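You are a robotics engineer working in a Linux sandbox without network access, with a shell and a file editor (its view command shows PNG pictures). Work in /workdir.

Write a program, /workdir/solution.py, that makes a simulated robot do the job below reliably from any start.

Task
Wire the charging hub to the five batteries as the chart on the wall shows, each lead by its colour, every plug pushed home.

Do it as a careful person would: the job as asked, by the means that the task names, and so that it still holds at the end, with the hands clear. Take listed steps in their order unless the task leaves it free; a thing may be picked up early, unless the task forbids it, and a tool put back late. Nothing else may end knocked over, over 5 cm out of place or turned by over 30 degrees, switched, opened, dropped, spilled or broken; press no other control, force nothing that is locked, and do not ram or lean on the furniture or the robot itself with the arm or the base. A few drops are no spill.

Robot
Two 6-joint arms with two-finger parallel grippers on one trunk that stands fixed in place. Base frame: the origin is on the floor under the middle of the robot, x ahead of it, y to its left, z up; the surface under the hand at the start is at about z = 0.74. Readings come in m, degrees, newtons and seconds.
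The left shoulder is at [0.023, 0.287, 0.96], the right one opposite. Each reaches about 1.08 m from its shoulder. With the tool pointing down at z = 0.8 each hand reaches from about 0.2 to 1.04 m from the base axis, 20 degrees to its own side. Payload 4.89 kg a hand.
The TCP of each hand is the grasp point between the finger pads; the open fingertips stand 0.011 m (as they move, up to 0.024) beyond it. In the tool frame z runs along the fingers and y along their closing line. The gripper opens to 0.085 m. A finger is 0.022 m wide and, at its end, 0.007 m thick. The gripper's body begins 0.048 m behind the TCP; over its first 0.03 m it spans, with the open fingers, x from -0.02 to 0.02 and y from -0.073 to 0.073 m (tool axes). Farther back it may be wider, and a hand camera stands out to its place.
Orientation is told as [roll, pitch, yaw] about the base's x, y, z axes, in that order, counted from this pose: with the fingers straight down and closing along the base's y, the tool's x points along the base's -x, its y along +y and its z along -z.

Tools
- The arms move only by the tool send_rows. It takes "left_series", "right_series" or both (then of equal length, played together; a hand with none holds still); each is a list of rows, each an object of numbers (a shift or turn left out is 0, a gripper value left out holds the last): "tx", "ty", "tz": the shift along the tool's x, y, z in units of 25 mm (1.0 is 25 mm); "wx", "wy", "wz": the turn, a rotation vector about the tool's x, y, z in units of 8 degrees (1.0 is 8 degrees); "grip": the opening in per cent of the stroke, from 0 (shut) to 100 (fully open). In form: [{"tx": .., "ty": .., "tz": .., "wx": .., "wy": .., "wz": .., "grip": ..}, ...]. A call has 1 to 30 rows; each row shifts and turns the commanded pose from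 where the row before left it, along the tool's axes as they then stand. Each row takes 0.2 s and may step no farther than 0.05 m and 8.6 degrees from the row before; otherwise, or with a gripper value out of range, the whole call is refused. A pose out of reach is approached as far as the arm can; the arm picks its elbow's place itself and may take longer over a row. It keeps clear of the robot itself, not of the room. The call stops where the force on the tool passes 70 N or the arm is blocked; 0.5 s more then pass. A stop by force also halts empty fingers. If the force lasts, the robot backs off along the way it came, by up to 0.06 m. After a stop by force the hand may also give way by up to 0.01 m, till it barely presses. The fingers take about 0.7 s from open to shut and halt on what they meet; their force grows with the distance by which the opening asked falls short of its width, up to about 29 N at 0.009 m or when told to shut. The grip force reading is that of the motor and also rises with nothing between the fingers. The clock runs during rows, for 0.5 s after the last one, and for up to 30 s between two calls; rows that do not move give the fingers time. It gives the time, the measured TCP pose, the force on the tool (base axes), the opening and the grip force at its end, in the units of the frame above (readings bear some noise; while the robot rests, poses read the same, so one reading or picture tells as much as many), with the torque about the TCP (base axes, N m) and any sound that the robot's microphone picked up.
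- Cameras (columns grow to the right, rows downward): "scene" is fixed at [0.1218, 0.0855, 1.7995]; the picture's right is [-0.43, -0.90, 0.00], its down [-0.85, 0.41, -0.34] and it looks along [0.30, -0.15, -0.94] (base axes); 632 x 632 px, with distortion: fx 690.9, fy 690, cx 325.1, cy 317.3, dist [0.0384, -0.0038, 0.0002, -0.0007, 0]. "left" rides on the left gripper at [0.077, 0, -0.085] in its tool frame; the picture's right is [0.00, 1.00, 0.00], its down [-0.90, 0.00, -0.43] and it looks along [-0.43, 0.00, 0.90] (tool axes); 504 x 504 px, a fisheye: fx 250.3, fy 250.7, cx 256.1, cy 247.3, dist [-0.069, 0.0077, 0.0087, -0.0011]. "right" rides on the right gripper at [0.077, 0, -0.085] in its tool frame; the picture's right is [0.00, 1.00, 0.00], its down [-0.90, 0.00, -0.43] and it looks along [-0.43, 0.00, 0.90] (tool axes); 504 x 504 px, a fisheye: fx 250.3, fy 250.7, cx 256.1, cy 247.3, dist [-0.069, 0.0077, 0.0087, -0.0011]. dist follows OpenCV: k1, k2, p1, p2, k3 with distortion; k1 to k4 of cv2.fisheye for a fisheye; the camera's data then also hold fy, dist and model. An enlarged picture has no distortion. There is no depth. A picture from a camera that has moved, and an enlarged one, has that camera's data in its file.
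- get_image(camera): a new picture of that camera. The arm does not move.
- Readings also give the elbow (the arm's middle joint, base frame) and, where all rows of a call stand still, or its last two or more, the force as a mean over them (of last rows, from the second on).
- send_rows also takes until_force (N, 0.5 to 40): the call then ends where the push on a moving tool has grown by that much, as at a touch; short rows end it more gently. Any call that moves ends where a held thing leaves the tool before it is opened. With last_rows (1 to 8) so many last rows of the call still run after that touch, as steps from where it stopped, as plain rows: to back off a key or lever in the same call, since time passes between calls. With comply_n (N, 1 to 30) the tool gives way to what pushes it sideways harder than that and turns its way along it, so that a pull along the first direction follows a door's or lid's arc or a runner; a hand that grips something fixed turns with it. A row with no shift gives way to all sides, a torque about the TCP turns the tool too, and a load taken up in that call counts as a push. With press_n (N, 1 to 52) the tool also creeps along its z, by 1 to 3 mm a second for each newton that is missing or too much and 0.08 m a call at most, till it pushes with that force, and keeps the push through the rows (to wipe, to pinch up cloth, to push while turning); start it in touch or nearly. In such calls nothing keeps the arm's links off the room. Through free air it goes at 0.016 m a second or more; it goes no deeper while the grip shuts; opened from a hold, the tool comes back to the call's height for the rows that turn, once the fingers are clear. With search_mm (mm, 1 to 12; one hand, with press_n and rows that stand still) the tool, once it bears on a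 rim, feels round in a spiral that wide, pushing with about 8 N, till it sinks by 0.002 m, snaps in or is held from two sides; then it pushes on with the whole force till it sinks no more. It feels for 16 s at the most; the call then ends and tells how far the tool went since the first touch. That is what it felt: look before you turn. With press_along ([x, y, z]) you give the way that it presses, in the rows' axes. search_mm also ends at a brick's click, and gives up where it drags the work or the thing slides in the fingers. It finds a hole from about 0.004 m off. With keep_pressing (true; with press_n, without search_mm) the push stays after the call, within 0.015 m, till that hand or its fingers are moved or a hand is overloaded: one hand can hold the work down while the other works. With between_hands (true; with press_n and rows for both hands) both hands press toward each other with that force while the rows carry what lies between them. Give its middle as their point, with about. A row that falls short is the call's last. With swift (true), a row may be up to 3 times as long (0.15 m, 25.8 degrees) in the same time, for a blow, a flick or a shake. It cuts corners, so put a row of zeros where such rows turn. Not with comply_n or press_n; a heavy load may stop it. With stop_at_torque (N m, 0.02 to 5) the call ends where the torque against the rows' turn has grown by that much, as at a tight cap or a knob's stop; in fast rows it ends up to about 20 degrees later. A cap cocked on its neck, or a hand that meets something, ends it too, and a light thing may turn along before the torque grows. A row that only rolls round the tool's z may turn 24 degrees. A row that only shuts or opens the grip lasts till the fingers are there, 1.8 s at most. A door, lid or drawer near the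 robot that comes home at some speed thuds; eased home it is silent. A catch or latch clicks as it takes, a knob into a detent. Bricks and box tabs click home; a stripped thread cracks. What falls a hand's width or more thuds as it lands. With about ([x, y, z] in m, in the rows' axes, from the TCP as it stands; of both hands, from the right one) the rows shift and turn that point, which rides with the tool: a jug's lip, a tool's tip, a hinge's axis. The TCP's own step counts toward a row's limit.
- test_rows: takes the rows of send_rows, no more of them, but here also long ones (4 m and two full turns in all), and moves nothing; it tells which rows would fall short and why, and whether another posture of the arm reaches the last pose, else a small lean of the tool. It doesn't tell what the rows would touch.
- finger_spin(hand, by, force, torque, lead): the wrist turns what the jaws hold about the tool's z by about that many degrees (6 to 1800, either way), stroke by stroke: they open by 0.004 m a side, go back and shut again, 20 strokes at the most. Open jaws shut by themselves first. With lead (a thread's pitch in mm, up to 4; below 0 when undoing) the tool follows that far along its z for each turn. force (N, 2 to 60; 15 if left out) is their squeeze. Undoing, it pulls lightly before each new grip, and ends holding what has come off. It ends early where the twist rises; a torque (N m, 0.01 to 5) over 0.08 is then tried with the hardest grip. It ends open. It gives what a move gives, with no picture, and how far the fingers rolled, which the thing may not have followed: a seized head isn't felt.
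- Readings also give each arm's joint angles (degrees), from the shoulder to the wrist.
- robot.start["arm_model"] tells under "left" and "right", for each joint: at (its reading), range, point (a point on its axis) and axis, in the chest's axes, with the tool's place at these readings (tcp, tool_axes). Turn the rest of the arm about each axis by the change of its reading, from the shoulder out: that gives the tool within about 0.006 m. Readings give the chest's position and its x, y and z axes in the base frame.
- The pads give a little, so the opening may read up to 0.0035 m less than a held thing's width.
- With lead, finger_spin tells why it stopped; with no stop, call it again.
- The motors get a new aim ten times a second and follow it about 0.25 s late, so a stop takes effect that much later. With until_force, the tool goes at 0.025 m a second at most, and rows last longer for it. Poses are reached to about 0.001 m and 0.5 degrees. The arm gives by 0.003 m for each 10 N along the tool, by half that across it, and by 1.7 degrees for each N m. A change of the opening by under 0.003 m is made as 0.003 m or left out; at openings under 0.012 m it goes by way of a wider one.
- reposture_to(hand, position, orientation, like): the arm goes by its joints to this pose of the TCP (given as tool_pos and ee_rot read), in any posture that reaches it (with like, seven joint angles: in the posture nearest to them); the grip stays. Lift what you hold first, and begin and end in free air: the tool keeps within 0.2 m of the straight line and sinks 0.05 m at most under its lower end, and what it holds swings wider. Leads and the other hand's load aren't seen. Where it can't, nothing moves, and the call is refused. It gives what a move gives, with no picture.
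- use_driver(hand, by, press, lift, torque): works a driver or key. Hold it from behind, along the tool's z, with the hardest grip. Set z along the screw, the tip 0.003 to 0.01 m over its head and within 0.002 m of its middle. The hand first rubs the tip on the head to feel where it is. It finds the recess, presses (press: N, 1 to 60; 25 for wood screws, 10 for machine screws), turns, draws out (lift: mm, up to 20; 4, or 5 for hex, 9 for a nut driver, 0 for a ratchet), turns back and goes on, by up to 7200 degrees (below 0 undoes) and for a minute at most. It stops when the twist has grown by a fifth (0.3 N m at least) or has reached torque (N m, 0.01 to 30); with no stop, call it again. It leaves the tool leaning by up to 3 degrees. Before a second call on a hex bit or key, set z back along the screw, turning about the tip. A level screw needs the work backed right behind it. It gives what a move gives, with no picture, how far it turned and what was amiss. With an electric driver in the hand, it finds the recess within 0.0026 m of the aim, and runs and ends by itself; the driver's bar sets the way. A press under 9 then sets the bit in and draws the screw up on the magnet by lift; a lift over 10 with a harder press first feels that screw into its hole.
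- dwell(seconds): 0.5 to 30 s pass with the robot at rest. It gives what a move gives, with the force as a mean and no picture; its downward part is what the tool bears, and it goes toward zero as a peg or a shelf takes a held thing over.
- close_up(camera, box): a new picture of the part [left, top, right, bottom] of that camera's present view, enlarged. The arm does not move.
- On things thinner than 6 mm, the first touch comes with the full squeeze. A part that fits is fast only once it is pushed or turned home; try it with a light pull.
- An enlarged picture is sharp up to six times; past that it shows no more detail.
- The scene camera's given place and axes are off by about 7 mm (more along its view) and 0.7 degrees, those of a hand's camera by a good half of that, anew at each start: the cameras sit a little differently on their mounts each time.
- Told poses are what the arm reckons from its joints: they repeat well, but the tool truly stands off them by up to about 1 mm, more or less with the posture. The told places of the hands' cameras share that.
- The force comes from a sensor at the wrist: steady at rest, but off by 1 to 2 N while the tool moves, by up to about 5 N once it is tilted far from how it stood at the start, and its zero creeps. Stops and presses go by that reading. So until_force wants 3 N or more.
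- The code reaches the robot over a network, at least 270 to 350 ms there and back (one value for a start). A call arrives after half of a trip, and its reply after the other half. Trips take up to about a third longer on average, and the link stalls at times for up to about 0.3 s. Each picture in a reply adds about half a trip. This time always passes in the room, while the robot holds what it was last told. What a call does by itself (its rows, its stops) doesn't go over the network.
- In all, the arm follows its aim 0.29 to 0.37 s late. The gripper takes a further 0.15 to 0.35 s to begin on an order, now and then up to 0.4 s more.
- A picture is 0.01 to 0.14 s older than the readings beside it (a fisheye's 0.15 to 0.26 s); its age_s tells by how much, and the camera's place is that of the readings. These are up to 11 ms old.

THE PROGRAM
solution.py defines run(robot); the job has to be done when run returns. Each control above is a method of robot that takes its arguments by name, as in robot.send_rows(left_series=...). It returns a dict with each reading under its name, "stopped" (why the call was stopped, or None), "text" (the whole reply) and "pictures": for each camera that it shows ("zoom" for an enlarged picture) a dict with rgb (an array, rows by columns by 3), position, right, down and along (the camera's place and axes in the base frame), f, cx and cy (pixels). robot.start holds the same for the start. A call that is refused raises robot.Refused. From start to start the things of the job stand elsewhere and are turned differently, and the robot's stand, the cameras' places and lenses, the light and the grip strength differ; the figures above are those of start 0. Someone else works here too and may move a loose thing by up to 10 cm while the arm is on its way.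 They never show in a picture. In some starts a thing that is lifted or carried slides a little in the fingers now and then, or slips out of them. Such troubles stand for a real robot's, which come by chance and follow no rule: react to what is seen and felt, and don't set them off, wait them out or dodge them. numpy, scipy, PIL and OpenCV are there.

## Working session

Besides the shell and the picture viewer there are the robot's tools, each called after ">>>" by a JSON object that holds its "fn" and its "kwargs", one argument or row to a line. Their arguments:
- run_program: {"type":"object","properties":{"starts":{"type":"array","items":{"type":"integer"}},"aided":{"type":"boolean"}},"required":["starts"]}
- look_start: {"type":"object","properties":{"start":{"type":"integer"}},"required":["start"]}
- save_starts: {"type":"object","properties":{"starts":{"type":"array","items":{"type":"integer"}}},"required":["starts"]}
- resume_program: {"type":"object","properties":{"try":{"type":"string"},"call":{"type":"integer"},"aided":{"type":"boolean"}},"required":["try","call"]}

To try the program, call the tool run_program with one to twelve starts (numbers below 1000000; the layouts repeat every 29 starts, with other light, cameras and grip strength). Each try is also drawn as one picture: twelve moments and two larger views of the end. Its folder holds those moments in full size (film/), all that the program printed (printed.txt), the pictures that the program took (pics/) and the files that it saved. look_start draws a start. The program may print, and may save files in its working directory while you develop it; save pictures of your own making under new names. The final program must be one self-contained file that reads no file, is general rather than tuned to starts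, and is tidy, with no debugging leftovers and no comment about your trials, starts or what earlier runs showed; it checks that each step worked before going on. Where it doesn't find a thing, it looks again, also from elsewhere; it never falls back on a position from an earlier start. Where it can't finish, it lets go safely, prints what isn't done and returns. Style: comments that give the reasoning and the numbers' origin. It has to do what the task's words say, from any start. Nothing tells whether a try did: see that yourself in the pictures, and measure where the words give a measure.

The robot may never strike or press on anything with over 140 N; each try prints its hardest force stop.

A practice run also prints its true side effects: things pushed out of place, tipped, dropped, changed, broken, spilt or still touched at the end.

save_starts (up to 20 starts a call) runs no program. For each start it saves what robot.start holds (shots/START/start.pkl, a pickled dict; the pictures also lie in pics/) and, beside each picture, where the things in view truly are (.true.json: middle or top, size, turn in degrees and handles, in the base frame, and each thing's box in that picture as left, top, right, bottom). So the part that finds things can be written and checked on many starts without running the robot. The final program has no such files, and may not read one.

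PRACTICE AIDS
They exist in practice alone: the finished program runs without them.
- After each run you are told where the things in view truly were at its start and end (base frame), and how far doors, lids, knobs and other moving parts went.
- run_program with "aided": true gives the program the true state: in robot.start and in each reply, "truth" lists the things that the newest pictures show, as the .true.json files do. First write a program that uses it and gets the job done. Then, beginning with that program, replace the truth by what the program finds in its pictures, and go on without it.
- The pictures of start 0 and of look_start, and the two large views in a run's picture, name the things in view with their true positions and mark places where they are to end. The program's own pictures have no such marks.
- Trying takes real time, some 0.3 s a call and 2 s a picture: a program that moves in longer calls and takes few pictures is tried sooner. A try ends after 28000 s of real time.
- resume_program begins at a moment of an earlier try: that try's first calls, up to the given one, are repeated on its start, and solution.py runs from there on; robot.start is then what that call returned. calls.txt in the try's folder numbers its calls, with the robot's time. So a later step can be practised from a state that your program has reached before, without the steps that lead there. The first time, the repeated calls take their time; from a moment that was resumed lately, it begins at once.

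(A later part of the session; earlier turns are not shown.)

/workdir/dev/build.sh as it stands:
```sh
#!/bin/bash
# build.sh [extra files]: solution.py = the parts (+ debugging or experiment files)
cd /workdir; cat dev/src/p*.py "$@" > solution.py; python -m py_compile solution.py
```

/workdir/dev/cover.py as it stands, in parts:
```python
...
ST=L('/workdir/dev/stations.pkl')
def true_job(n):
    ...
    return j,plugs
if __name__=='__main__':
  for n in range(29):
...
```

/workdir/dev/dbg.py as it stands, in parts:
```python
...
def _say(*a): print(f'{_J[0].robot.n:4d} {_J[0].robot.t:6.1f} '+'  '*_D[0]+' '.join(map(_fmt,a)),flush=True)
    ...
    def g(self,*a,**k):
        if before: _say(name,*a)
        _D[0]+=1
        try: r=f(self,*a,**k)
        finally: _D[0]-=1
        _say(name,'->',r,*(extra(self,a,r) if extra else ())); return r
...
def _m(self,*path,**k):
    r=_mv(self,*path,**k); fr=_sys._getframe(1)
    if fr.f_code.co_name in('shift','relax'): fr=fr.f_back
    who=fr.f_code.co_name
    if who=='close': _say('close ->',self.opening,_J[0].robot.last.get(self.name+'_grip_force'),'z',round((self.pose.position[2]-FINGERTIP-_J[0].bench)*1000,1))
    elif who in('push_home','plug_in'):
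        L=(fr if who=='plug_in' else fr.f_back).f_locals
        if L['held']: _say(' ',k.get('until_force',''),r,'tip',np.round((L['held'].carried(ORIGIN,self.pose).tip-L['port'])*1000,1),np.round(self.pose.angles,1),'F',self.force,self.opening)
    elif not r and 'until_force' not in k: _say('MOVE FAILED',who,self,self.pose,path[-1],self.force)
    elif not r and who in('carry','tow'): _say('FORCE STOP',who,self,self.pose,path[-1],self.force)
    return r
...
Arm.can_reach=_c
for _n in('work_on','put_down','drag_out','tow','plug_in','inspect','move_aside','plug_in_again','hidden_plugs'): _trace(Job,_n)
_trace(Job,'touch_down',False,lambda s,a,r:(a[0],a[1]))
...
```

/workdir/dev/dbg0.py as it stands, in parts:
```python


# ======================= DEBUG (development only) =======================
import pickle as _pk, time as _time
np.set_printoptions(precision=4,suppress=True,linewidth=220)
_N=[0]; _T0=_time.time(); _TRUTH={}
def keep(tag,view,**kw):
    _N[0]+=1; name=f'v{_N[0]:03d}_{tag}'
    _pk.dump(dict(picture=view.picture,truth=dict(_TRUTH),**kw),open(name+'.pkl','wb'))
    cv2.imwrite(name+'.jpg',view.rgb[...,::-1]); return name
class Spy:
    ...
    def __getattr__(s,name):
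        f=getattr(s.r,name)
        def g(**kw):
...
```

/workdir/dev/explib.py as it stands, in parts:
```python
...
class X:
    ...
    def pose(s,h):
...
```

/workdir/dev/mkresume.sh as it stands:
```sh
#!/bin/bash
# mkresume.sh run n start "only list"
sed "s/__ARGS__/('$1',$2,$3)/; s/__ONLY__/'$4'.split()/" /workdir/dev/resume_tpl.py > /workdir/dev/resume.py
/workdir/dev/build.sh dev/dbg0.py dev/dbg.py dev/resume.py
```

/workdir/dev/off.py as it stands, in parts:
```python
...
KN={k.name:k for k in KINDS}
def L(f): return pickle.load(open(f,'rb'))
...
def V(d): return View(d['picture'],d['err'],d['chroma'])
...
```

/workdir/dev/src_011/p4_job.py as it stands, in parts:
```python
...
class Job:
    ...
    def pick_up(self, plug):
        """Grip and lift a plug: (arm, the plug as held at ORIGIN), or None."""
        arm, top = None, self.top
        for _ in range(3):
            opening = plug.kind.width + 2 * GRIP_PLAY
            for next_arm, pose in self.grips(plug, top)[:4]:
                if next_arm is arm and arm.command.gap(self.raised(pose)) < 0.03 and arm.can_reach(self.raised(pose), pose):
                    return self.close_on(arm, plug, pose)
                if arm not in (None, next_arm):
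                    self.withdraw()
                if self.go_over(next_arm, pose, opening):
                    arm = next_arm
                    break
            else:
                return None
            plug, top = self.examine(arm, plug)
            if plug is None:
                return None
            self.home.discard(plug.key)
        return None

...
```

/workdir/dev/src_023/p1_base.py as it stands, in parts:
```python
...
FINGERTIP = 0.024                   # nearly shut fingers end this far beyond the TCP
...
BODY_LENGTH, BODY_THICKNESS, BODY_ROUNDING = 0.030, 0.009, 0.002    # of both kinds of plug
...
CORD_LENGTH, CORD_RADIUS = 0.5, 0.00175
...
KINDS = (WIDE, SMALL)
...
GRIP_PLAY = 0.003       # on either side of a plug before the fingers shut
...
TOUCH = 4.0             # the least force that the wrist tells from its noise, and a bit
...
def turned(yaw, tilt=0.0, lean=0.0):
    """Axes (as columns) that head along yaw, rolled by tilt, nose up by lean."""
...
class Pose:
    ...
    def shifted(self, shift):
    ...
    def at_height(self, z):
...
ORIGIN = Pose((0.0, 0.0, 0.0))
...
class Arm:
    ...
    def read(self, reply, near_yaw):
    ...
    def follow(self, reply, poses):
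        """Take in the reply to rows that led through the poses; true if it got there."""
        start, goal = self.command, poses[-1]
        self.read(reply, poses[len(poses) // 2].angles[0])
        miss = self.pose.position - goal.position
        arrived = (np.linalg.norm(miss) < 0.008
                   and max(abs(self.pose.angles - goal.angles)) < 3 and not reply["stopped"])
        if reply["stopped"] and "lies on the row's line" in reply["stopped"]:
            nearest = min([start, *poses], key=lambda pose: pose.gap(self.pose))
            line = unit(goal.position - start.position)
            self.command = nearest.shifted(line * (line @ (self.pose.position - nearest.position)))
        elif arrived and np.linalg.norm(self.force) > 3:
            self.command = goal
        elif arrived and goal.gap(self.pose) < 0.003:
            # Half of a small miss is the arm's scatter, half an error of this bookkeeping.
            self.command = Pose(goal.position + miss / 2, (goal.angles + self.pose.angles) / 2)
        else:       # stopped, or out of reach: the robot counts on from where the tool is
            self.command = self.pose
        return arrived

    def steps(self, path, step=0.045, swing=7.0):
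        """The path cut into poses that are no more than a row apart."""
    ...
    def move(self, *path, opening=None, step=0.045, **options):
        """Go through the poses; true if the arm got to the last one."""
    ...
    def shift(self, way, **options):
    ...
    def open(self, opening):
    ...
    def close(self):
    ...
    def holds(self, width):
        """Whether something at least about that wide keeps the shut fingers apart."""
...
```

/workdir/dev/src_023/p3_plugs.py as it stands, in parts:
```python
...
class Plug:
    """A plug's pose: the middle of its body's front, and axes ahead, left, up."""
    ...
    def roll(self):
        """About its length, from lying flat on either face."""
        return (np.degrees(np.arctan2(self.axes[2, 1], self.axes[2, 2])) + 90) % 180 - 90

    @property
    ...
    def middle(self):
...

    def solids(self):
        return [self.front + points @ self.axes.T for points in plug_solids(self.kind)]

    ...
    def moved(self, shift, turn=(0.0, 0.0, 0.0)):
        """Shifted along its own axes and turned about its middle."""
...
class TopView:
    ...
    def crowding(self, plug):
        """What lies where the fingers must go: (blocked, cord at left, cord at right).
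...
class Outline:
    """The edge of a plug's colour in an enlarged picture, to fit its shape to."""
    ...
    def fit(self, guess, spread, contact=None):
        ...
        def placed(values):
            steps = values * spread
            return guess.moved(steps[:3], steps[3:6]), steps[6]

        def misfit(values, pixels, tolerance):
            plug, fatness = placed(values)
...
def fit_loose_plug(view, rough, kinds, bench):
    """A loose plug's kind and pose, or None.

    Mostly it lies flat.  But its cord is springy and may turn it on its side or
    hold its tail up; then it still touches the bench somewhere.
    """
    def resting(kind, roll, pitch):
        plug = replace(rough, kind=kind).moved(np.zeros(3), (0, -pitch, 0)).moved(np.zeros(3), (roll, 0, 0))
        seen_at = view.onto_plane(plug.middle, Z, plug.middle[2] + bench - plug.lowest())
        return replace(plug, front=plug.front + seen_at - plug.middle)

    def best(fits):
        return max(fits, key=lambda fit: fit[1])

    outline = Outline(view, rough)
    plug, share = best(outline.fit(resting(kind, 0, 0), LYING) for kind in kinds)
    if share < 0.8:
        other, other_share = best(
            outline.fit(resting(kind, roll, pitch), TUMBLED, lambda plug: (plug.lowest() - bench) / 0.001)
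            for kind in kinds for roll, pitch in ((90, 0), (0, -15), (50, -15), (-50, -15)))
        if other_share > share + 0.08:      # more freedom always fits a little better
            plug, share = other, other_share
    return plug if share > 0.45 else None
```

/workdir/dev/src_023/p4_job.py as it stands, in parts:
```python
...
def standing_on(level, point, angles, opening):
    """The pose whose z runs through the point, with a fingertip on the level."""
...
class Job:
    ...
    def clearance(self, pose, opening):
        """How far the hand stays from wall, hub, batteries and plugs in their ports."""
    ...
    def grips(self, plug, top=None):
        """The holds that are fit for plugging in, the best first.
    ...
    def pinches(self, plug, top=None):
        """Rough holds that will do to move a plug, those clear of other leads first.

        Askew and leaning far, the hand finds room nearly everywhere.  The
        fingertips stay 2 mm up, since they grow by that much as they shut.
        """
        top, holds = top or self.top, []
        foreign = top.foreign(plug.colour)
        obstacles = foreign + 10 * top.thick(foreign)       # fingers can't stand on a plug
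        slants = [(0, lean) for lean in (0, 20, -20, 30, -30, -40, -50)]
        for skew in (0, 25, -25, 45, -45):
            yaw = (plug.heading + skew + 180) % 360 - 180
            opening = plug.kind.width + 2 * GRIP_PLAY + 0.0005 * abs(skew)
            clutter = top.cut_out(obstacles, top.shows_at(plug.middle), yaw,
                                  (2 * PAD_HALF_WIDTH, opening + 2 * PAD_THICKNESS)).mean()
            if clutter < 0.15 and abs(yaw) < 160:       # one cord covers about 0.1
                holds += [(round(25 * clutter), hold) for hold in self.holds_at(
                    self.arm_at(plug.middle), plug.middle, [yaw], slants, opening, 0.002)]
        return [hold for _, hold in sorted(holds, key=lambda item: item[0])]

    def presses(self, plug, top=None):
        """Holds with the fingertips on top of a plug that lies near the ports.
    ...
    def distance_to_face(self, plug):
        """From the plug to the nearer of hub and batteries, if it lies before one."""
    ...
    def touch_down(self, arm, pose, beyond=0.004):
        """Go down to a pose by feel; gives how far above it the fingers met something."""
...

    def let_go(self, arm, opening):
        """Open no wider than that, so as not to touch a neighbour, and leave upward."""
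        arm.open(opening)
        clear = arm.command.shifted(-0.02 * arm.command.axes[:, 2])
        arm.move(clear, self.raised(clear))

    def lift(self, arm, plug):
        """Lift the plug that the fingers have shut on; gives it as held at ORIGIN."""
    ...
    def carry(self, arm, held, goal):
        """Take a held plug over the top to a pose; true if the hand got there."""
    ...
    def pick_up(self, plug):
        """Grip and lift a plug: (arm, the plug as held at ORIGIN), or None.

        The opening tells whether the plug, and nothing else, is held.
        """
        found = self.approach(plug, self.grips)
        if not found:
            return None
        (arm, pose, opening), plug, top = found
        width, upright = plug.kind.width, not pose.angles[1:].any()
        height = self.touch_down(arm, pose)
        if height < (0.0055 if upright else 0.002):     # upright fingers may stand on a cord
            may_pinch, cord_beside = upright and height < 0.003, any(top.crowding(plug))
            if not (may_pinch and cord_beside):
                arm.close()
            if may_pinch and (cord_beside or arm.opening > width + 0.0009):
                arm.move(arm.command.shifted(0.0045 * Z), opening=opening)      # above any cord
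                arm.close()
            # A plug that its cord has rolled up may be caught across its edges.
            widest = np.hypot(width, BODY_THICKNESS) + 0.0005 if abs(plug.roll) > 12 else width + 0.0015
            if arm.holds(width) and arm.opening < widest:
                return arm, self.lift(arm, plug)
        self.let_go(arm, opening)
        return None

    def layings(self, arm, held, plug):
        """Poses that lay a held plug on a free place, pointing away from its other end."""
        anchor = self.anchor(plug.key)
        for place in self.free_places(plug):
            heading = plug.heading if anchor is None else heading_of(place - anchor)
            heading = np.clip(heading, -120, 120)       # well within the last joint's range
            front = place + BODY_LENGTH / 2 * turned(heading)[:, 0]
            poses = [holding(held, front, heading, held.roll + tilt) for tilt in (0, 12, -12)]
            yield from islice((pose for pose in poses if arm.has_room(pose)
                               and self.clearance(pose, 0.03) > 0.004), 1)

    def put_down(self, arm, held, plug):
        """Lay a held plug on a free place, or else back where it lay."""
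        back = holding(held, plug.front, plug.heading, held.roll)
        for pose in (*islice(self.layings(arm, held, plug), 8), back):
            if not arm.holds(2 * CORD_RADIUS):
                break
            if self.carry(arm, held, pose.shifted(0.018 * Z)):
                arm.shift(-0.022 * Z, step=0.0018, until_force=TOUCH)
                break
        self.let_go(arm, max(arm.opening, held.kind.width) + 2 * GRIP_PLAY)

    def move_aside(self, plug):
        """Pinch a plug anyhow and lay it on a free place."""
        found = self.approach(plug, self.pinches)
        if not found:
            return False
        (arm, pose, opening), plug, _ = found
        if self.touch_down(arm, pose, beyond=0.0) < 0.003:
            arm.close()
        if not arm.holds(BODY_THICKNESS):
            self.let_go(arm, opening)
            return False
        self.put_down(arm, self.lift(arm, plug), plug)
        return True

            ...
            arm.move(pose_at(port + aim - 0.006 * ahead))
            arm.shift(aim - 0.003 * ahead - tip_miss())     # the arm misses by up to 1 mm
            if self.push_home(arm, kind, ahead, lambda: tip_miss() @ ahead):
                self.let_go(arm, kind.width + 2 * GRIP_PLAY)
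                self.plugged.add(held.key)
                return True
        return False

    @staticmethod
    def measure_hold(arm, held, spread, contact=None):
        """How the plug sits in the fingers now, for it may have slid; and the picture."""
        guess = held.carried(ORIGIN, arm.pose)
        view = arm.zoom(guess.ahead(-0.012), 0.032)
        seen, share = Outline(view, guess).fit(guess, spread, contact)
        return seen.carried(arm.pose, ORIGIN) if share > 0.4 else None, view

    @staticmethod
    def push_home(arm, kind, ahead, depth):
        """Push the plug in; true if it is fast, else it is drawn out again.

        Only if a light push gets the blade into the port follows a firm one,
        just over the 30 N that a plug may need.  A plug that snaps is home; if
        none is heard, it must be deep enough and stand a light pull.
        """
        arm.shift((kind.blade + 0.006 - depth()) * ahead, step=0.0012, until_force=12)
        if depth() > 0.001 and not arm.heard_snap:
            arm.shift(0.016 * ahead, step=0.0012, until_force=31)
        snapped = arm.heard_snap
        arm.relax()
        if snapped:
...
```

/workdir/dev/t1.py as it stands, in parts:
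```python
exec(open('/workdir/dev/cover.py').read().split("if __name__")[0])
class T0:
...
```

```bash
cd /workdir && python - <<'E'
def sub(p,*pairs):
    s=open(p).read()
    for a,b in pairs:
        assert s.count(a)==1,(p,a,s.count(a))
        s=s.replace(a,b)
    open(p,'w').write(s)
sub('dev/src/p1_base.py',
('''        elif arrived and np.linalg.norm(self.force) > 3:
            self.command = goal
''','''        elif not reply["stopped"] and np.linalg.norm(self.force) > max(3, 1000 * np.linalg.norm(miss)):
            self.command = goal     # it presses on something; the arm gives by 0.3 mm a newton
'''))
sub('dev/src/p3_plugs.py',
('''        """About its length, from lying flat on either face."""
        return (np.degrees(np.arctan2(self.axes[2, 1], self.axes[2, 2])) + 90) % 180 - 90
''','''        return np.degrees(np.arctan2(self.axes[2, 1], self.axes[2, 2]))
'''),
('''    def solids(self):
''','''    def width_between(self, tilt):
        """The most that its body can measure between pads of this tilt."""
        doubt = 15 if abs(self.roll) > 3 else 0     # a picture tells a roll only roughly
        angles = np.radians(self.roll - tilt + np.linspace(-doubt, doubt, 7))
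        core = np.array([self.kind.width, BODY_THICKNESS]) - 2 * BODY_ROUNDING
        return max(core @ np.abs([np.cos(angles), np.sin(angles)])) + 2 * BODY_ROUNDING

    def solids(self):
'''),
('''            steps = values * spread
            return guess.moved(steps[:3], steps[3:6]), steps[6]
''','''            steps = values * spread
            # Unbounded, the fatness would let one kind of plug pass for the other.
            return guess.moved(steps[:3], steps[3:6]), np.clip(values[6], -2.5, 2.5) * spread[6]
'''),
('''            plug, share = other, other_share
    return''','''            plug, share = other, other_share
    if abs(plug.roll) > 90:     # both faces are alike
        plug = plug.moved(np.zeros(3), (180, 0, 0))
    return'''))
sub('dev/src/p4_job.py',
('''        for skew in (0, 25, -25, 45, -45):
''','''        for skew in (0, 25, -25):       # more skew would catch it by two corners
'''),
('''    def let_go(self, arm, opening):
''','''    @staticmethod
    def seize(arm, plug):
        """Shut the fingers on a plug, unless something else has got between them.

        They first go only to the plug's width, where a cord beside it is felt.
        The full squeeze would crush that cord and shoot the plug out.
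        """
        width = plug.width_between(arm.pose.angles[1])
        arm.open(width)
        if arm.opening < width + 0.001:
            arm.close()

    def let_go(self, arm, opening):
'''),
('''        """Grip and lift a plug: (arm, the plug as held at ORIGIN), or None.

        The opening tells whether the plug, and nothing else, is held.
        """
''','''        """Grip and lift a plug: (arm, the plug as held at ORIGIN), or None."""
'''),
('''        width, upright = plug.kind.width, not pose.angles[1:].any()
        height = self.touch_down(arm, pose)
        if height < (0.0055 if upright else 0.002):     # upright fingers may stand on a cord
            may_pinch, cord_beside = upright and height < 0.003, any(top.crowding(plug))
            if not (may_pinch and cord_beside):
                arm.close()
            if may_pinch and (cord_beside or arm.opening > width + 0.0009):
                arm.move(arm.command.shifted(0.0045 * Z), opening=opening)      # above any cord
                arm.close()
            # A plug that its cord has rolled up may be caught across its edges.
            widest = np.hypot(width, BODY_THICKNESS) + 0.0005 if abs(plug.roll) > 12 else width + 0.0015
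            if arm.holds(width) and arm.opening < widest:
                return arm, self.lift(arm, plug)
        self.let_go(arm, opening)
''','''        height, upright = self.touch_down(arm, pose), not pose.angles[1:].any()
        if height < 0.002 and not (upright and any(top.crowding(plug))):
            self.seize(arm, plug)
        if height < 0.0055 and upright and not arm.shut:
            # Upright fingers can pass over a cord and take the plug by its upper half.
            arm.move(pose.shifted(max(height, 2 * CORD_RADIUS + 0.0005) * Z), opening=opening)
            self.seize(arm, plug)
        if arm.holds(plug.kind.width):
            return arm, self.lift(arm, plug)
        self.let_go(arm, opening)
'''),
('''        """Poses that lay a held plug on a free place, pointing away from its other end."""
        anchor = self.anchor(plug.key)
''','''        """Poses that lay a held plug on a free place, pointing away from its other end.

        One that stands on its side is set down aslant, past its tipping point at
        21 degrees; its cord's twist may right it again, so each time the other way.
        """
        anchor, tilts = self.anchor(plug.key), [0, 12, -12]
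        if held.on_its_side:
            tilts.insert(0, 30 * (-1) ** self.moves[plug.key])
'''),
('''for tilt in (0, 12, -12)]
''','''for tilt in tilts]
'''),
('''            if not arm.holds(2 * CORD_RADIUS):
                break
            if self.carry(arm, held, pose.shifted(0.018 * Z)):
                arm.shift(-0.022 * Z, step=0.0018, until_force=TOUCH)
                break
''','''            if not arm.holds(2 * CORD_RADIUS) or self.carry(arm, held, pose.shifted(0.018 * Z)):
                break
        if arm.holds(2 * CORD_RADIUS):
            arm.move(arm.command.at_height(self.bench + FINGERTIP - 0.004),
                     step=0.0018, until_force=TOUCH)
'''),
('''        if self.touch_down(arm, pose, beyond=0.0) < 0.003:
            arm.close()
        if not arm.holds(BODY_THICKNESS):
''','''        if self.touch_down(arm, pose, beyond=0.0) < 0.003:
            self.seize(arm, plug)
        if not arm.holds(BODY_THICKNESS):
'''),
('''        if self.touch_down(arm, pose, beyond=0.0) < 0.003:
            arm.close()
        if not arm.holds(plug.kind.width):
''','''        if self.touch_down(arm, pose, beyond=0.0) < 0.003:
            self.seize(arm, plug)
        if not arm.holds(plug.kind.width):
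'''))
sub('dev/dbg.py',
('''    if who=='close': ''','''    if who=='open' and fr.f_back.f_code.co_name=='seize': _say('light ->',self.opening,'asked',k['opening'],'force',_J[0].robot.last.get(self.name+'_grip_force'))
    elif who=='close': '''))
E
python - <<'E'
exec(open('/workdir/dev/off.py').read())
# refit of all examine pictures of batch 23 with the bounded fatness
import collections
bad=0;n=0
for f in sorted(glob.glob('/workdir/runs/023_start*/v*_examine.pkl')):
    d=L(f)
    if 'guess' not in d: continue
    v=V(d); g=d['guess']; rough=Plug(g[0],KN[g[1]],g[2],g[3])
    sh=[]
    f0=Outline.fit
    def ff(s,guess,spread,contact=None):
        p,x=f0(s,guess,spread,contact); sh.append((p.kind.name[0],round(x,2))); return p,x
    Outline.fit=ff
    p=fit_loose_plug(v,rough,list(KINDS),d['bench']); Outline.fit=f0
    T=[t for t in d['truth'].values() if t['name'].startswith(g[0]) and t['name'].endswith('plug')]
    t=min(T,key=lambda t:np.linalg.norm(np.array(t['centre'])-rough.middle)); n+=1
    ok=p is not None and p.kind.name in t['name']
    err=None if p is None else np.round(((p.tip+p.tail)/2-t['centre'])*1000,1)
    if not ok or np.abs(err).max()>3 or abs(sh[0][1]-sh[1][1])<0.2 and len(sh)==2: print(f[14:],ok,err,p and (round(p.roll),round(p.pitch)),t['tilt'],t['foot_top_z'],sh)
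print(n)
E
```

```text
023_start11/v090_examine.pkl True [ 1.9 -0.  -4.3] (1, -1) 87 [0.743, 0.756] [('w', np.float64(0.31)), ('s', np.float64(0.89))]
023_start11/v104_examine.pkl True [ 2.   1.1 -3.2] (1, -8) 78 [0.739, 0.758] [('w', np.float64(0.17)), ('s', np.float64(0.88))]
023_start11/v118_examine.pkl True [ 1.9  1.1 -3.1] (0, -10) 77 [0.739, 0.758] [('w', np.float64(0.3)), ('s', np.float64(0.88))]
023_start11/v132_examine.pkl True [ 2.   1.3 -3.1] (0, -10) 77 [0.738, 0.758] [('w', np.float64(0.14)), ('s', np.float64(0.88))]
023_start11/v146_examine.pkl True [  5.1   0.1 -10.1] (1, -2) 87 [0.748, 0.762] [('w', np.float64(0.33)), ('s', np.float64(0.9))]
023_start11/v149_examine.pkl True [  5.8   1.5 -10.2] (1, -1) 87 [0.748, 0.762] [('w', np.float64(0.29)), ('s', np.float64(0.91))]
023_start11/v152_examine.pkl True [  4.7   1.3 -10.2] (1, 1) 87 [0.748, 0.762] [('w', np.float64(0.19)), ('s', np.float64(0.92))]
023_start11/v155_examine.pkl True [ 4.   0.3 -9.3] (0, 4) 89 [0.749, 0.759] [('w', np.float64(0.47)), ('s', np.float64(0.91))]
023_start11/v159_examine.pkl True [ 0.8 -2.3 -5.8] (0, -22) 65 [0.737, 0.765] [('w', np.float64(0.15)), ('s', np.float64(0.86))]
023_start7/v090_examine.pkl False [ 0.1  0.1 11.2] (-76, -40) 90 [0.74, 0.753] [('w', np.float64(0.2)), ('s', np.float64(0.21)), ('w', np.float64(0.75)), ('w', np.float64(0.75)), ('w', np.float64(0.74)), ('w', np.float64(0.8)), ('s', np.float64(0.75)), ('s', np.float64(0.12)), ('s', np.float64(0.8)), ('s', np.float64(0.8))]
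102
```

```bash
cd /workdir && dev/mkresume.sh 023_start7 92 7 "oS"; python - <<'E'
exec(open('/workdir/dev/cover.py').read().split("if __name__")[0])
class T:
    def foreign(s,c): return np.zeros((2,2),np.float32)
    def thick(s,p): return p
    def cut_out(s,*a): return np.zeros((2,2))
    def shows_at(s,p): return p
for n in range(29):
    j,plugs=true_job(n); j.top=T(); out=[]
    for p in plugs:
        if not [x for x in j.grips(p) if x[0] is j.arms[p.kind]]:
            pin=j.pinches(p); pr=j.presses(p)
            if not pin and not pr: out.append(f'{p.colour[0]}{p.kind.name[0].upper()}({p.middle[0]:.3f},{p.middle[1]:.2f},d{j.distance_to_face(p)*1000:.0f},h{p.heading:.0f})')
    if out: print(n,ST[n][0].round(2),' '.join(out))
E
```

```text
(no output)
```

>>> {"fn": "resume_program", "kwargs": {
  "try": "023_start7",
  "call": 326,
  "aided": true
}}

```text
start 7: the program ran to its end; ended at 793 s after 119 calls; force stops 0; side effects: none; picture: runs/028_start7/film.png
truly, at the start (base frame, m): red lead middle [0.42, 0.002, 0.742]; red wide plug middle [0.424, 0.277, 0.744], turned -1.0 degrees; red small plug middle [0.409, -0.27, 0.744], turned 174.0 degrees; blue lead middle [0.21, 0.007, 0.742]; blue wide plug middle [0.21, 0.281, 0.744], turned 0.0 degrees; blue small plug middle [0.211, -0.267, 0.744], turned -180.0 degrees; yellow lead middle [0.408, 0.108, 0.742]; yellow wide plug middle [0.411, 0.382, 0.744], turned 0.0 degrees; yellow small plug middle [0.408, -0.166, 0.744], turned 180.0 degrees; green lead middle [0.377, -0.072, 0.742]; green wide plug middle [0.387, 0.202, 0.744], turned -2.0 degrees; green small plug middle [0.367, -0.345, 0.744], turned 178.0 degrees; orange lead middle [0.321, 0.163, 0.742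]; orange wide plug middle [0.325, 0.437, 0.744], turned -1.0 degrees; orange small plug middle [0.317, -0.111, 0.744], turned 179.0 degrees
truly, at the end (base frame, m): red lead middle [0.33, 0.059, 0.753]; red wide plug middle [0.426, 0.27, 0.776], turned -86.0 degrees; red small plug middle [0.425, -0.114, 0.776], turned -94.0 degrees; blue lead middle [0.21, 0.007, 0.742]; blue wide plug middle [0.21, 0.281, 0.744], turned 0.0 degrees; blue small plug middle [0.211, -0.267, 0.744], turned -180.0 degrees; yellow lead middle [0.342, -0.01, 0.756]; yellow wide plug middle [0.426, 0.195, 0.776], turned -90.0 degrees; yellow small plug middle [0.425, -0.227, 0.776], turned -90.0 degrees; green lead middle [0.314, 0.002, 0.757]; green wide plug middle [0.426, 0.157, 0.776], turned -90.0 degrees; green small plug middle [0.425, -0.059, 0.776], turned -90.0 degrees; orange lead middle [0.31, -0.041, 0.755]; orange wide plug middle [0.426, 0.119, 0.776], turned -90.0 degrees; orange small plug middle [0.425, -0.171, 0.776], turned -90.0 degrees
home 8 steps 9 drags 0 tows 1 putdowns 3 asides 3 snaps 1 pops 0 failedmoves 0 real 1828
Stopped early: experiment over.
Not done: the blue lead's wide plug is not home in its port.
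Not done: the blue lead's small plug is not home in its port.
```

```bash
cd /workdir; sed -E 's/ +/ /g; s/0000//g' runs/028_start7/log.txt | cut -c1-190 | grep -v "work_on ->"
```

```text
 2 0.0 survey v002 real 1293 oS(-95,-316,-84) bW(-232,281,90) bS(-230,-268,-90) 
 2 0.0 work_on <orange small [ 346.3 -316.2 745.9] a[-84. 0. -0.]>
 5 583.4 loose v003_examine <orange small [ 347. -316.1 745.9] a[-86.6 -89.2 -0. ]> 0 err [-0.1 -0.1 -0.1] true yaw -93. tilt 90 (0.7400, 0.7530)
 8 588.8 survey v005 real 1311 oS(-95,-316,-87) bW(-232,281,90) bS(-230,-269,-90) 
 8 588.8 work_on <orange small [ 346. -316.2 745.9] a[-87. 0. -0.]>
 8 588.8 move_aside <orange small [ 346. -316.2 745.9] a[-87. 0. -0.]>
 11 594.5 loose v006_examine <orange small [ 346.8 -316.2 746.1] a[-86.8 89.7 -0.1]> 0 err [-0.3 -0.3 0.1] true yaw -93. tilt 90 (0.7400, 0.7530)
 14 601.2 touch_down -> -0.0001 right <[ 346.8 -316.2 765.9] [-86.8 0. 0. ]>
 15 602.7 light -> 0.0109 asked 0.0112 force 0.1000
 16 604.3 close -> 0.0093 29.3000 z 1.9000
 17 605.9 put_down right <orange small [ 0.2 0. -19.7] a[-0. 89.5 0. ]> <orange small [ 346.8 -316.2 746.1] a[-86.8 89.7 -0.1]>
 20 614.0 carry -> True <[ 351.1 -321.5 779.5] [-97.8 -30. -0. ]>
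 23 620.1 put_down -> None
 23 620.1 move_aside -> True
 26 624.3 survey v008 real 1387 oS(-103,-322,-87) bW(-232,281,90) bS(-231,-269,-93) 
 26 624.3 work_on <orange small [ 338.5 -322.3 745.9] a[-87. 0. -0.]>
 29 629.8 loose v009_examine <orange small [ 339. -322.1 746. ] a[-89.5 -89.1 0. ]> 0 err [-0. -1.1 0. ] true yaw -95. tilt 90 (0.7400, 0.7530)
 32 635.3 survey v011 real 1405 oS(-103,-322,-87) bW(-232,281,90) bS(-230,-268,-90) 
 32 635.3 work_on <orange small [ 338.5 -321.9 745.9] a[-87. 0. -0.]>
 32 635.3 move_aside <orange small [ 338.5 -321.9 745.9] a[-87. 0. -0.]>
 35 640.9 loose v012_examine <orange small [ 338.8 -322.1 745.6] a[-89.5 -89.6 -0. ]> 0 err [-0.2 -1.1 -0.4] true yaw -95. tilt 90 (0.7400, 0.7530)
 38 647.4 touch_down -> -0.0002 right <[ 338.8 -322.1 765.9] [-89.5 0. 0. ]>
 39 649.0 light -> 0.0109 asked 0.0112 force 0.1000
 40 650.6 close -> 0.0087 30. z 1.8000
 41 652.3 put_down right <orange small [ -0.3 -0. -20.1] a[ 0. -89.5 0.3]> <orange small [ 338.8 -322.1 745.6] a[-89.5 -89.6 -0. ]>
 44 659.4 carry -> True <[ 341.2 -320.7 782.5] [-97.8 -0. -0.3]>
 47 665.9 put_down -> None
 47 665.9 move_aside -> True
 50 669.9 survey v014 real 1511 oS(-101,-321,-93) bW(-232,281,90) bS(-230,-269,-90) 
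 50 669.9 work_on <orange small [ 340.4 -321.1 745.9] a[-93. 0. -0.]>
 53 675.6 loose v015_examine <orange small [ 341.4 -321. 746.1] a[-92.8 90. -0.2]> 0.8900 err [-0.5 0. 0.1] true yaw -97. tilt 90 (0.7400, 0.7530)
 56 681.4 survey v017 real 1531 oS(-101,-321,-93) bW(-231,281,90) bS(-230,-269,-90) 
 56 681.4 work_on <orange small [ 340.2 -321.2 745.9] a[-93. 0. -0.]>
 56 681.4 move_aside <orange small [ 340.2 -321.2 745.9] a[-93. 0. -0.]>
 59 687.2 loose v018_examine <orange small [ 341. -320.9 746.1] a[-92.8 90. 0. ]> 0 err [-0.9 0.1 0.1] true yaw -97. tilt 90 (0.7400, 0.7530)
 62 693.9 touch_down -> 0.0002 right <[ 341. -320.9 765.9] [-92.8 0. 0. ]>
 63 695.4 light -> 0.0109 asked 0.0112 force 0.
 64 696.9 close -> 0.0087 30.1000 z 2.3000
 65 698.5 put_down right <orange small [ 0.2 -0. -20.1] a[ 0. 89.7 -0.1]> <orange small [ 341. -320.9 746.1] a[-92.8 90. 0. ]>
 68 706.5 carry -> True <[ 351.3 -321.4 779.8] [-97.8 -30. 0.1]>
 71 712.7 put_down -> None
 71 712.7 move_aside -> True
 74 716.9 survey v020 real 1632 oS(-103,-322,-90) bW(-232,281,90) bS(-230,-269,-90) 
 74 716.9 work_on <orange small [ 338.4 -321.7 745.9] a[-90. 0. -0.]>
 77 722.6 loose v021_examine <orange small [ 339.1 -321.8 745.8] a[-91.2 -89.7 0.3]> 0 err [ 0.2 -0.8 -0.2] true yaw -96. tilt 90 (0.7400, 0.7530)
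 80 728.1 survey v023 real 1664 oS(-103,-322,-90) bW(-232,281,90) bS(-230,-269,-90) 
 80 728.1 work_on <orange small [ 338.5 -322.1 745.9] a[-90. 0. -0.]>
 80 728.1 tow <orange small [ 338.5 -322.1 745.9] a[-90. 0. -0.]>
 86 739.6 touch_down -> 0.0001 right <[ 338.9 -279.1 763.9] [-86. 0. 0.]>
 87 741.2 close -> 0.0025 29.5000 z 0.1000
 91 749.0 tow -> True
 94 753.6 survey v026 real 1723 oS(-88,-299,-117) bW(-232,281,90) bS(-230,-269,-90) 
 94 753.6 work_on <orange small [ 353.1 -299. 745.9] a[-117. 0. -0.]>
 97 760.0 loose v027_examine <orange small [ 353.7 -300.7 744.4] a[-116.7 -0.3 -4.1]> 0.8800 err [-0.4 -0.9 -1.4] true yaw -117. tilt 90 (0.7400, 0.7510)
 100 766.1 touch_down -> 0.0001 right <[ 356.4 -295.3 763.9] [-116.7 0. 0. ]>
 101 767.6 light -> 0.0133 asked 0.0130 force 0.1000
 102 769.2 close -> 0.0127 29.5000 z 0.2000
 103 770.8 plug_in right <orange small [ 5.9 -0. -19.7] a[ 0. -0.2 -4.1]>
 105 776.3 carry -> True <[ 400.3 -172.1 793.6] [0. 0.2 4.1]>
 106 776.3 fit v028_measure_hold <orange small [ 406.1 -173.6 773.8] a[-0.5 -1.2 4.6]> 0.7400 moved [-2.3 -1.2 0.7] err [-0.9 -0.6 -1.4] true yaw -1. tilt 94 (0.7680, 0.7810)
 106 776.3 port [ 0. -0.08 0.28]
 107 778.3 True tip [-5.9 0.4 0. ] [ 0.2 1.6 -0.3] F [ 0.1 -0.5 0. ] 0.0133
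 108 779.5 True tip [-2.5 -0.7 -0.1] [ 0.2 1.5 -0.7] F [-0.7 -0.4 -0.2] 0.0133
 109 782.2 12 False tip [2.5 0. 0.3] [ 0.2 1.5 -0.7] F [ 0.5 0.8 -0.7] 0.0133
 [call 110 t 786.0] ['heard: snap']
 110 786.0 31 False tip [ 7.3 0. -0.9] [ 0.2 1.4 -2.1] F [-25.7 0.1 6.3] 0.0127
 111 787.2 True tip [ 7.2 -0.1 -0.8] [ 0.3 1.5 -1.9] F [ 2.4 1.6 -0.4] 0.0127
 113 790.4 plug_in -> True
 116 792.1 survey v030 real 1828 bW(-231,281,90) bS(-231,-268,-90) 
Stopped early: experiment over.
Not done: the blue lead's wide plug is not home in its port.
Not done: the blue lead's small plug is not home in its port.
```

```bash
cd /workdir && cat > dev/sub.py <<'E'
def sub(p,*pairs):
    p='/workdir/dev/'+p
    s=open(p).read()
    for a,b in pairs:
        assert s.count(a)==1,(p,a,s.count(a))
        s=s.replace(a,b)
    open(p,'w').write(s)
E
python - <<'E'
exec(open('/workdir/dev/sub.py').read())
sub('src/p4_job.py',
('''        """Poses that lay a held plug on a free place, pointing away from its other end.

        One that stands on its side is set down aslant, past its tipping point at
        21 degrees; its cord's twist may right it again, so each time the other way.
        """
        anchor, tilts = self.anchor(plug.key), [0, 12, -12]
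        if held.on_its_side:
            tilts.insert(0, 30 * (-1) ** self.moves[plug.key])
''','''        """Poses that lay a held plug on a free place, pointing away from its other end."""
        anchor = self.anchor(plug.key)
'''),
('for tilt in tilts]','for tilt in (0, 12, -12)]'),
('''                     step=0.0018, until_force=TOUCH)
        self.let_go(arm, max(arm.opening, held.kind.width) + 2 * GRIP_PLAY)
''','''                     step=0.0018, until_force=TOUCH)
        opening = max(arm.opening, held.kind.width) + 2 * GRIP_PLAY
        if held.on_its_side and arm.holds(BODY_THICKNESS):
            self.tip_over(arm, opening, side=(-1) ** self.moves[plug.key])
        self.let_go(arm, opening)

    def tip_over(self, arm, opening, side):
        """Lay a plug flat that stands on its side between the fingers.

        A fingertip sweeps across, just higher than a flat plug.  The cord's twist
        may turn the plug back, so a second try should go to the other side.
        """
        arm.open(opening)
        start = standing_on(self.bench + BODY_THICKNESS + 0.0012, arm.command.position,
                            arm.command.angles, opening)
        end = start.shifted(side * 0.026 * turned(start.angles[0])[:, 1])
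        if self.clearance(end, opening) > 0.002:
            arm.move(start, end, step=0.004)
'''))
sub('dbg.py',("'hidden_plugs')","'hidden_plugs','tip_over')"))
E
dev/mkresume.sh 023_start7 92 7 "oS"
```

```text
(no output)
```

>>> {"fn": "resume_program", "kwargs": {
  "try": "023_start7",
  "call": 326,
  "aided": true
}}

```text
start 7: the program ran to its end; ended at 665 s after 53 calls; force stops 0; side effects: none; picture: runs/029_start7/film.png
truly, at the start (base frame, m): red lead middle [0.42, 0.002, 0.742]; red wide plug middle [0.424, 0.277, 0.744], turned -1.0 degrees; red small plug middle [0.409, -0.27, 0.744], turned 174.0 degrees; blue lead middle [0.21, 0.007, 0.742]; blue wide plug middle [0.21, 0.281, 0.744], turned 0.0 degrees; blue small plug middle [0.211, -0.267, 0.744], turned -180.0 degrees; yellow lead middle [0.408, 0.108, 0.742]; yellow wide plug middle [0.411, 0.382, 0.744], turned 0.0 degrees; yellow small plug middle [0.408, -0.166, 0.744], turned 180.0 degrees; green lead middle [0.377, -0.072, 0.742]; green wide plug middle [0.387, 0.202, 0.744], turned -2.0 degrees; green small plug middle [0.367, -0.345, 0.744], turned 178.0 degrees; orange lead middle [0.321, 0.163, 0.742]; orange wide plug middle [0.325, 0.437, 0.744], turned -1.0 degrees; orange small plug middle [0.317, -0.111, 0.744], turned 179.0 degrees
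truly, at the end (base frame, m): red lead middle [0.331, 0.059, 0.752]; red wide plug middle [0.426, 0.27, 0.776], turned -86.0 degrees; red small plug middle [0.425, -0.114, 0.776], turned -94.0 degrees; blue lead middle [0.21, 0.007, 0.742]; blue wide plug middle [0.21, 0.281, 0.744], turned 0.0 degrees; blue small plug middle [0.211, -0.267, 0.744], turned -180.0 degrees; yellow lead middle [0.342, -0.01, 0.756]; yellow wide plug middle [0.426, 0.195, 0.776], turned -90.0 degrees; yellow small plug middle [0.425, -0.227, 0.776], turned -90.0 degrees; green lead middle [0.315, 0.0, 0.758]; green wide plug middle [0.426, 0.157, 0.776], turned -90.0 degrees; green small plug middle [0.425, -0.059, 0.776], turned -90.0 degrees; orange lead middle [0.309, -0.042, 0.755]; orange wide plug middle [0.426, 0.119, 0.776], turned -90.0 degrees; orange small plug middle [0.425, -0.171, 0.776], turned -90.0 degrees
home 8 steps 3 drags 0 tows 0 putdowns 1 asides 1 snaps 1 pops 0 failedmoves 0 real 257
Stopped early: experiment over.
Not done: the blue lead's wide plug is not home in its port.
Not done: the blue lead's small plug is not home in its port.
```

```bash
cd /workdir; sed -E 's/ +/ /g; s/0000//g' runs/029_start7/log.txt | cut -c1-190 | grep -v "work_on ->"
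```

```text
 2 0.0 survey v002 real 10 oS(-95,-316,-87) bW(-231,281,90) bS(-230,-269,-90) 
 2 0.0 work_on <orange small [ 346. -316.4 745.9] a[-87. 0. -0.]>
 5 583.6 loose v003_examine <orange small [ 346.9 -316.1 745.9] a[-86.8 89.8 -0. ]> 0.8800 err [-0.3 -0.1 -0.1] true yaw -93. tilt 90 (0.7400, 0.7530)
 8 589.0 survey v005 real 34 oS(-95,-316,-84) bW(-231,281,90) bS(-231,-269,-93) 
 8 589.0 work_on <orange small [ 346.2 -316.1 745.9] a[-84. 0. -0.]>
 8 589.0 move_aside <orange small [ 346.2 -316.1 745.9] a[-84. 0. -0.]>
 11 594.4 loose v006_examine <orange small [ 347.2 -316.2 746. ] a[-86.6 -89.2 -0. ]> 0 err [ 0.1 -0.2 -0. ] true yaw -93. tilt 90 (0.7400, 0.7530)
 14 600.9 touch_down -> 0.0004 right <[ 347.2 -316.2 765.9] [-86.6 0. 0. ]>
 15 602.5 light -> 0.0109 asked 0.0113 force 0.
 16 604.1 close -> 0.0087 30. z 2.4000
 17 605.7 put_down right <orange small [ -0.5 -0. -20.3] a[ 0. -89.2 -0. ]> <orange small [ 347.2 -316.2 746. ] a[-86.6 -89.2 -0. ]>
 20 612.9 carry -> True <[ 341.2 -320.8 782.7] [-97.8 0. 0. ]>
 21 616.1 tip_over right 0.0190
 23 620.5 tip_over -> None
 25 623.2 put_down -> None
 25 623.2 move_aside -> True
 28 627.2 survey v008 real 144 oS(-113,-323,-87) bW(-231,281,90) bS(-231,-268,-93) 
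 28 627.2 work_on <orange small [ 328.1 -322.6 745.9] a[-87. 0. -0.]>
 31 632.6 loose v009_examine <orange small [ 329.2 -323.5 744.3] a[-89.2 0.1 -0.5]> 0.8800 err [-0.9 0.5 0.3] true yaw -89. tilt 90 (0.7400, 0.7490)
 34 638.6 touch_down -> -0.0001 right <[ 329.1 -317.5 763.9] [-89.2 0. 0. ]>
 35 640.1 light -> 0.0127 asked 0.0130 force 0.5000
 36 641.7 close -> 0.0127 29.3000 z 0.1000
 37 643.3 plug_in right <orange small [ 5.6 -0. -19.7] a[ 0. 0.1 -0.5]>
 39 648.0 carry -> True <[ 401.9 -172. 794.6] [ 0. -0.1 0.5]>
 40 648.0 fit v010_measure_hold <orange small [ 406. -172.8 774.4] a[-0.3 -0.9 1.4]> 0.7700 moved [-1.2 -1.1 -0.1] err [-1. -0.8 -0.7] true yaw 0. tilt 91 (0.7700, 0.7800)
 40 648.0 port [0. 0.15 0.2 ]
 41 650.0 True tip [-5.8 -0.6 -0.1] [ 0.5 0.6 -0.7] F [-0.2 -0.6 0. ] 0.0133
 42 651.2 True tip [-2.5 0.6 0.2] [ 0.5 0.6 -0.6] F [-0.4 -0.2 0.1] 0.0133
 43 653.8 12 False tip [1.6 0.6 0.6] [ 0.5 0.5 -0.9] F [ 0.4 -0.2 0. ] 0.0133
 [call 44 t 657.6] ['heard: snap']
 44 657.6 31 False tip [ 7. 0.3 -0.6] [ 0.6 0.6 -2.1] F [-27. -0.3 6.1] 0.0127
 45 658.8 True tip [ 7. 0.3 -0.5] [ 0.6 0.6 -1.9] F [ 2.1 1. -1.4] 0.0127
 47 661.9 plug_in -> True
 50 663.9 survey v012 real 257 bW(-231,281,90) bS(-230,-269,-90) 
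Stopped early: experiment over.
Not done: the blue lead's wide plug is not home in its port.
Not done: the blue lead's small plug is not home in its port.
```

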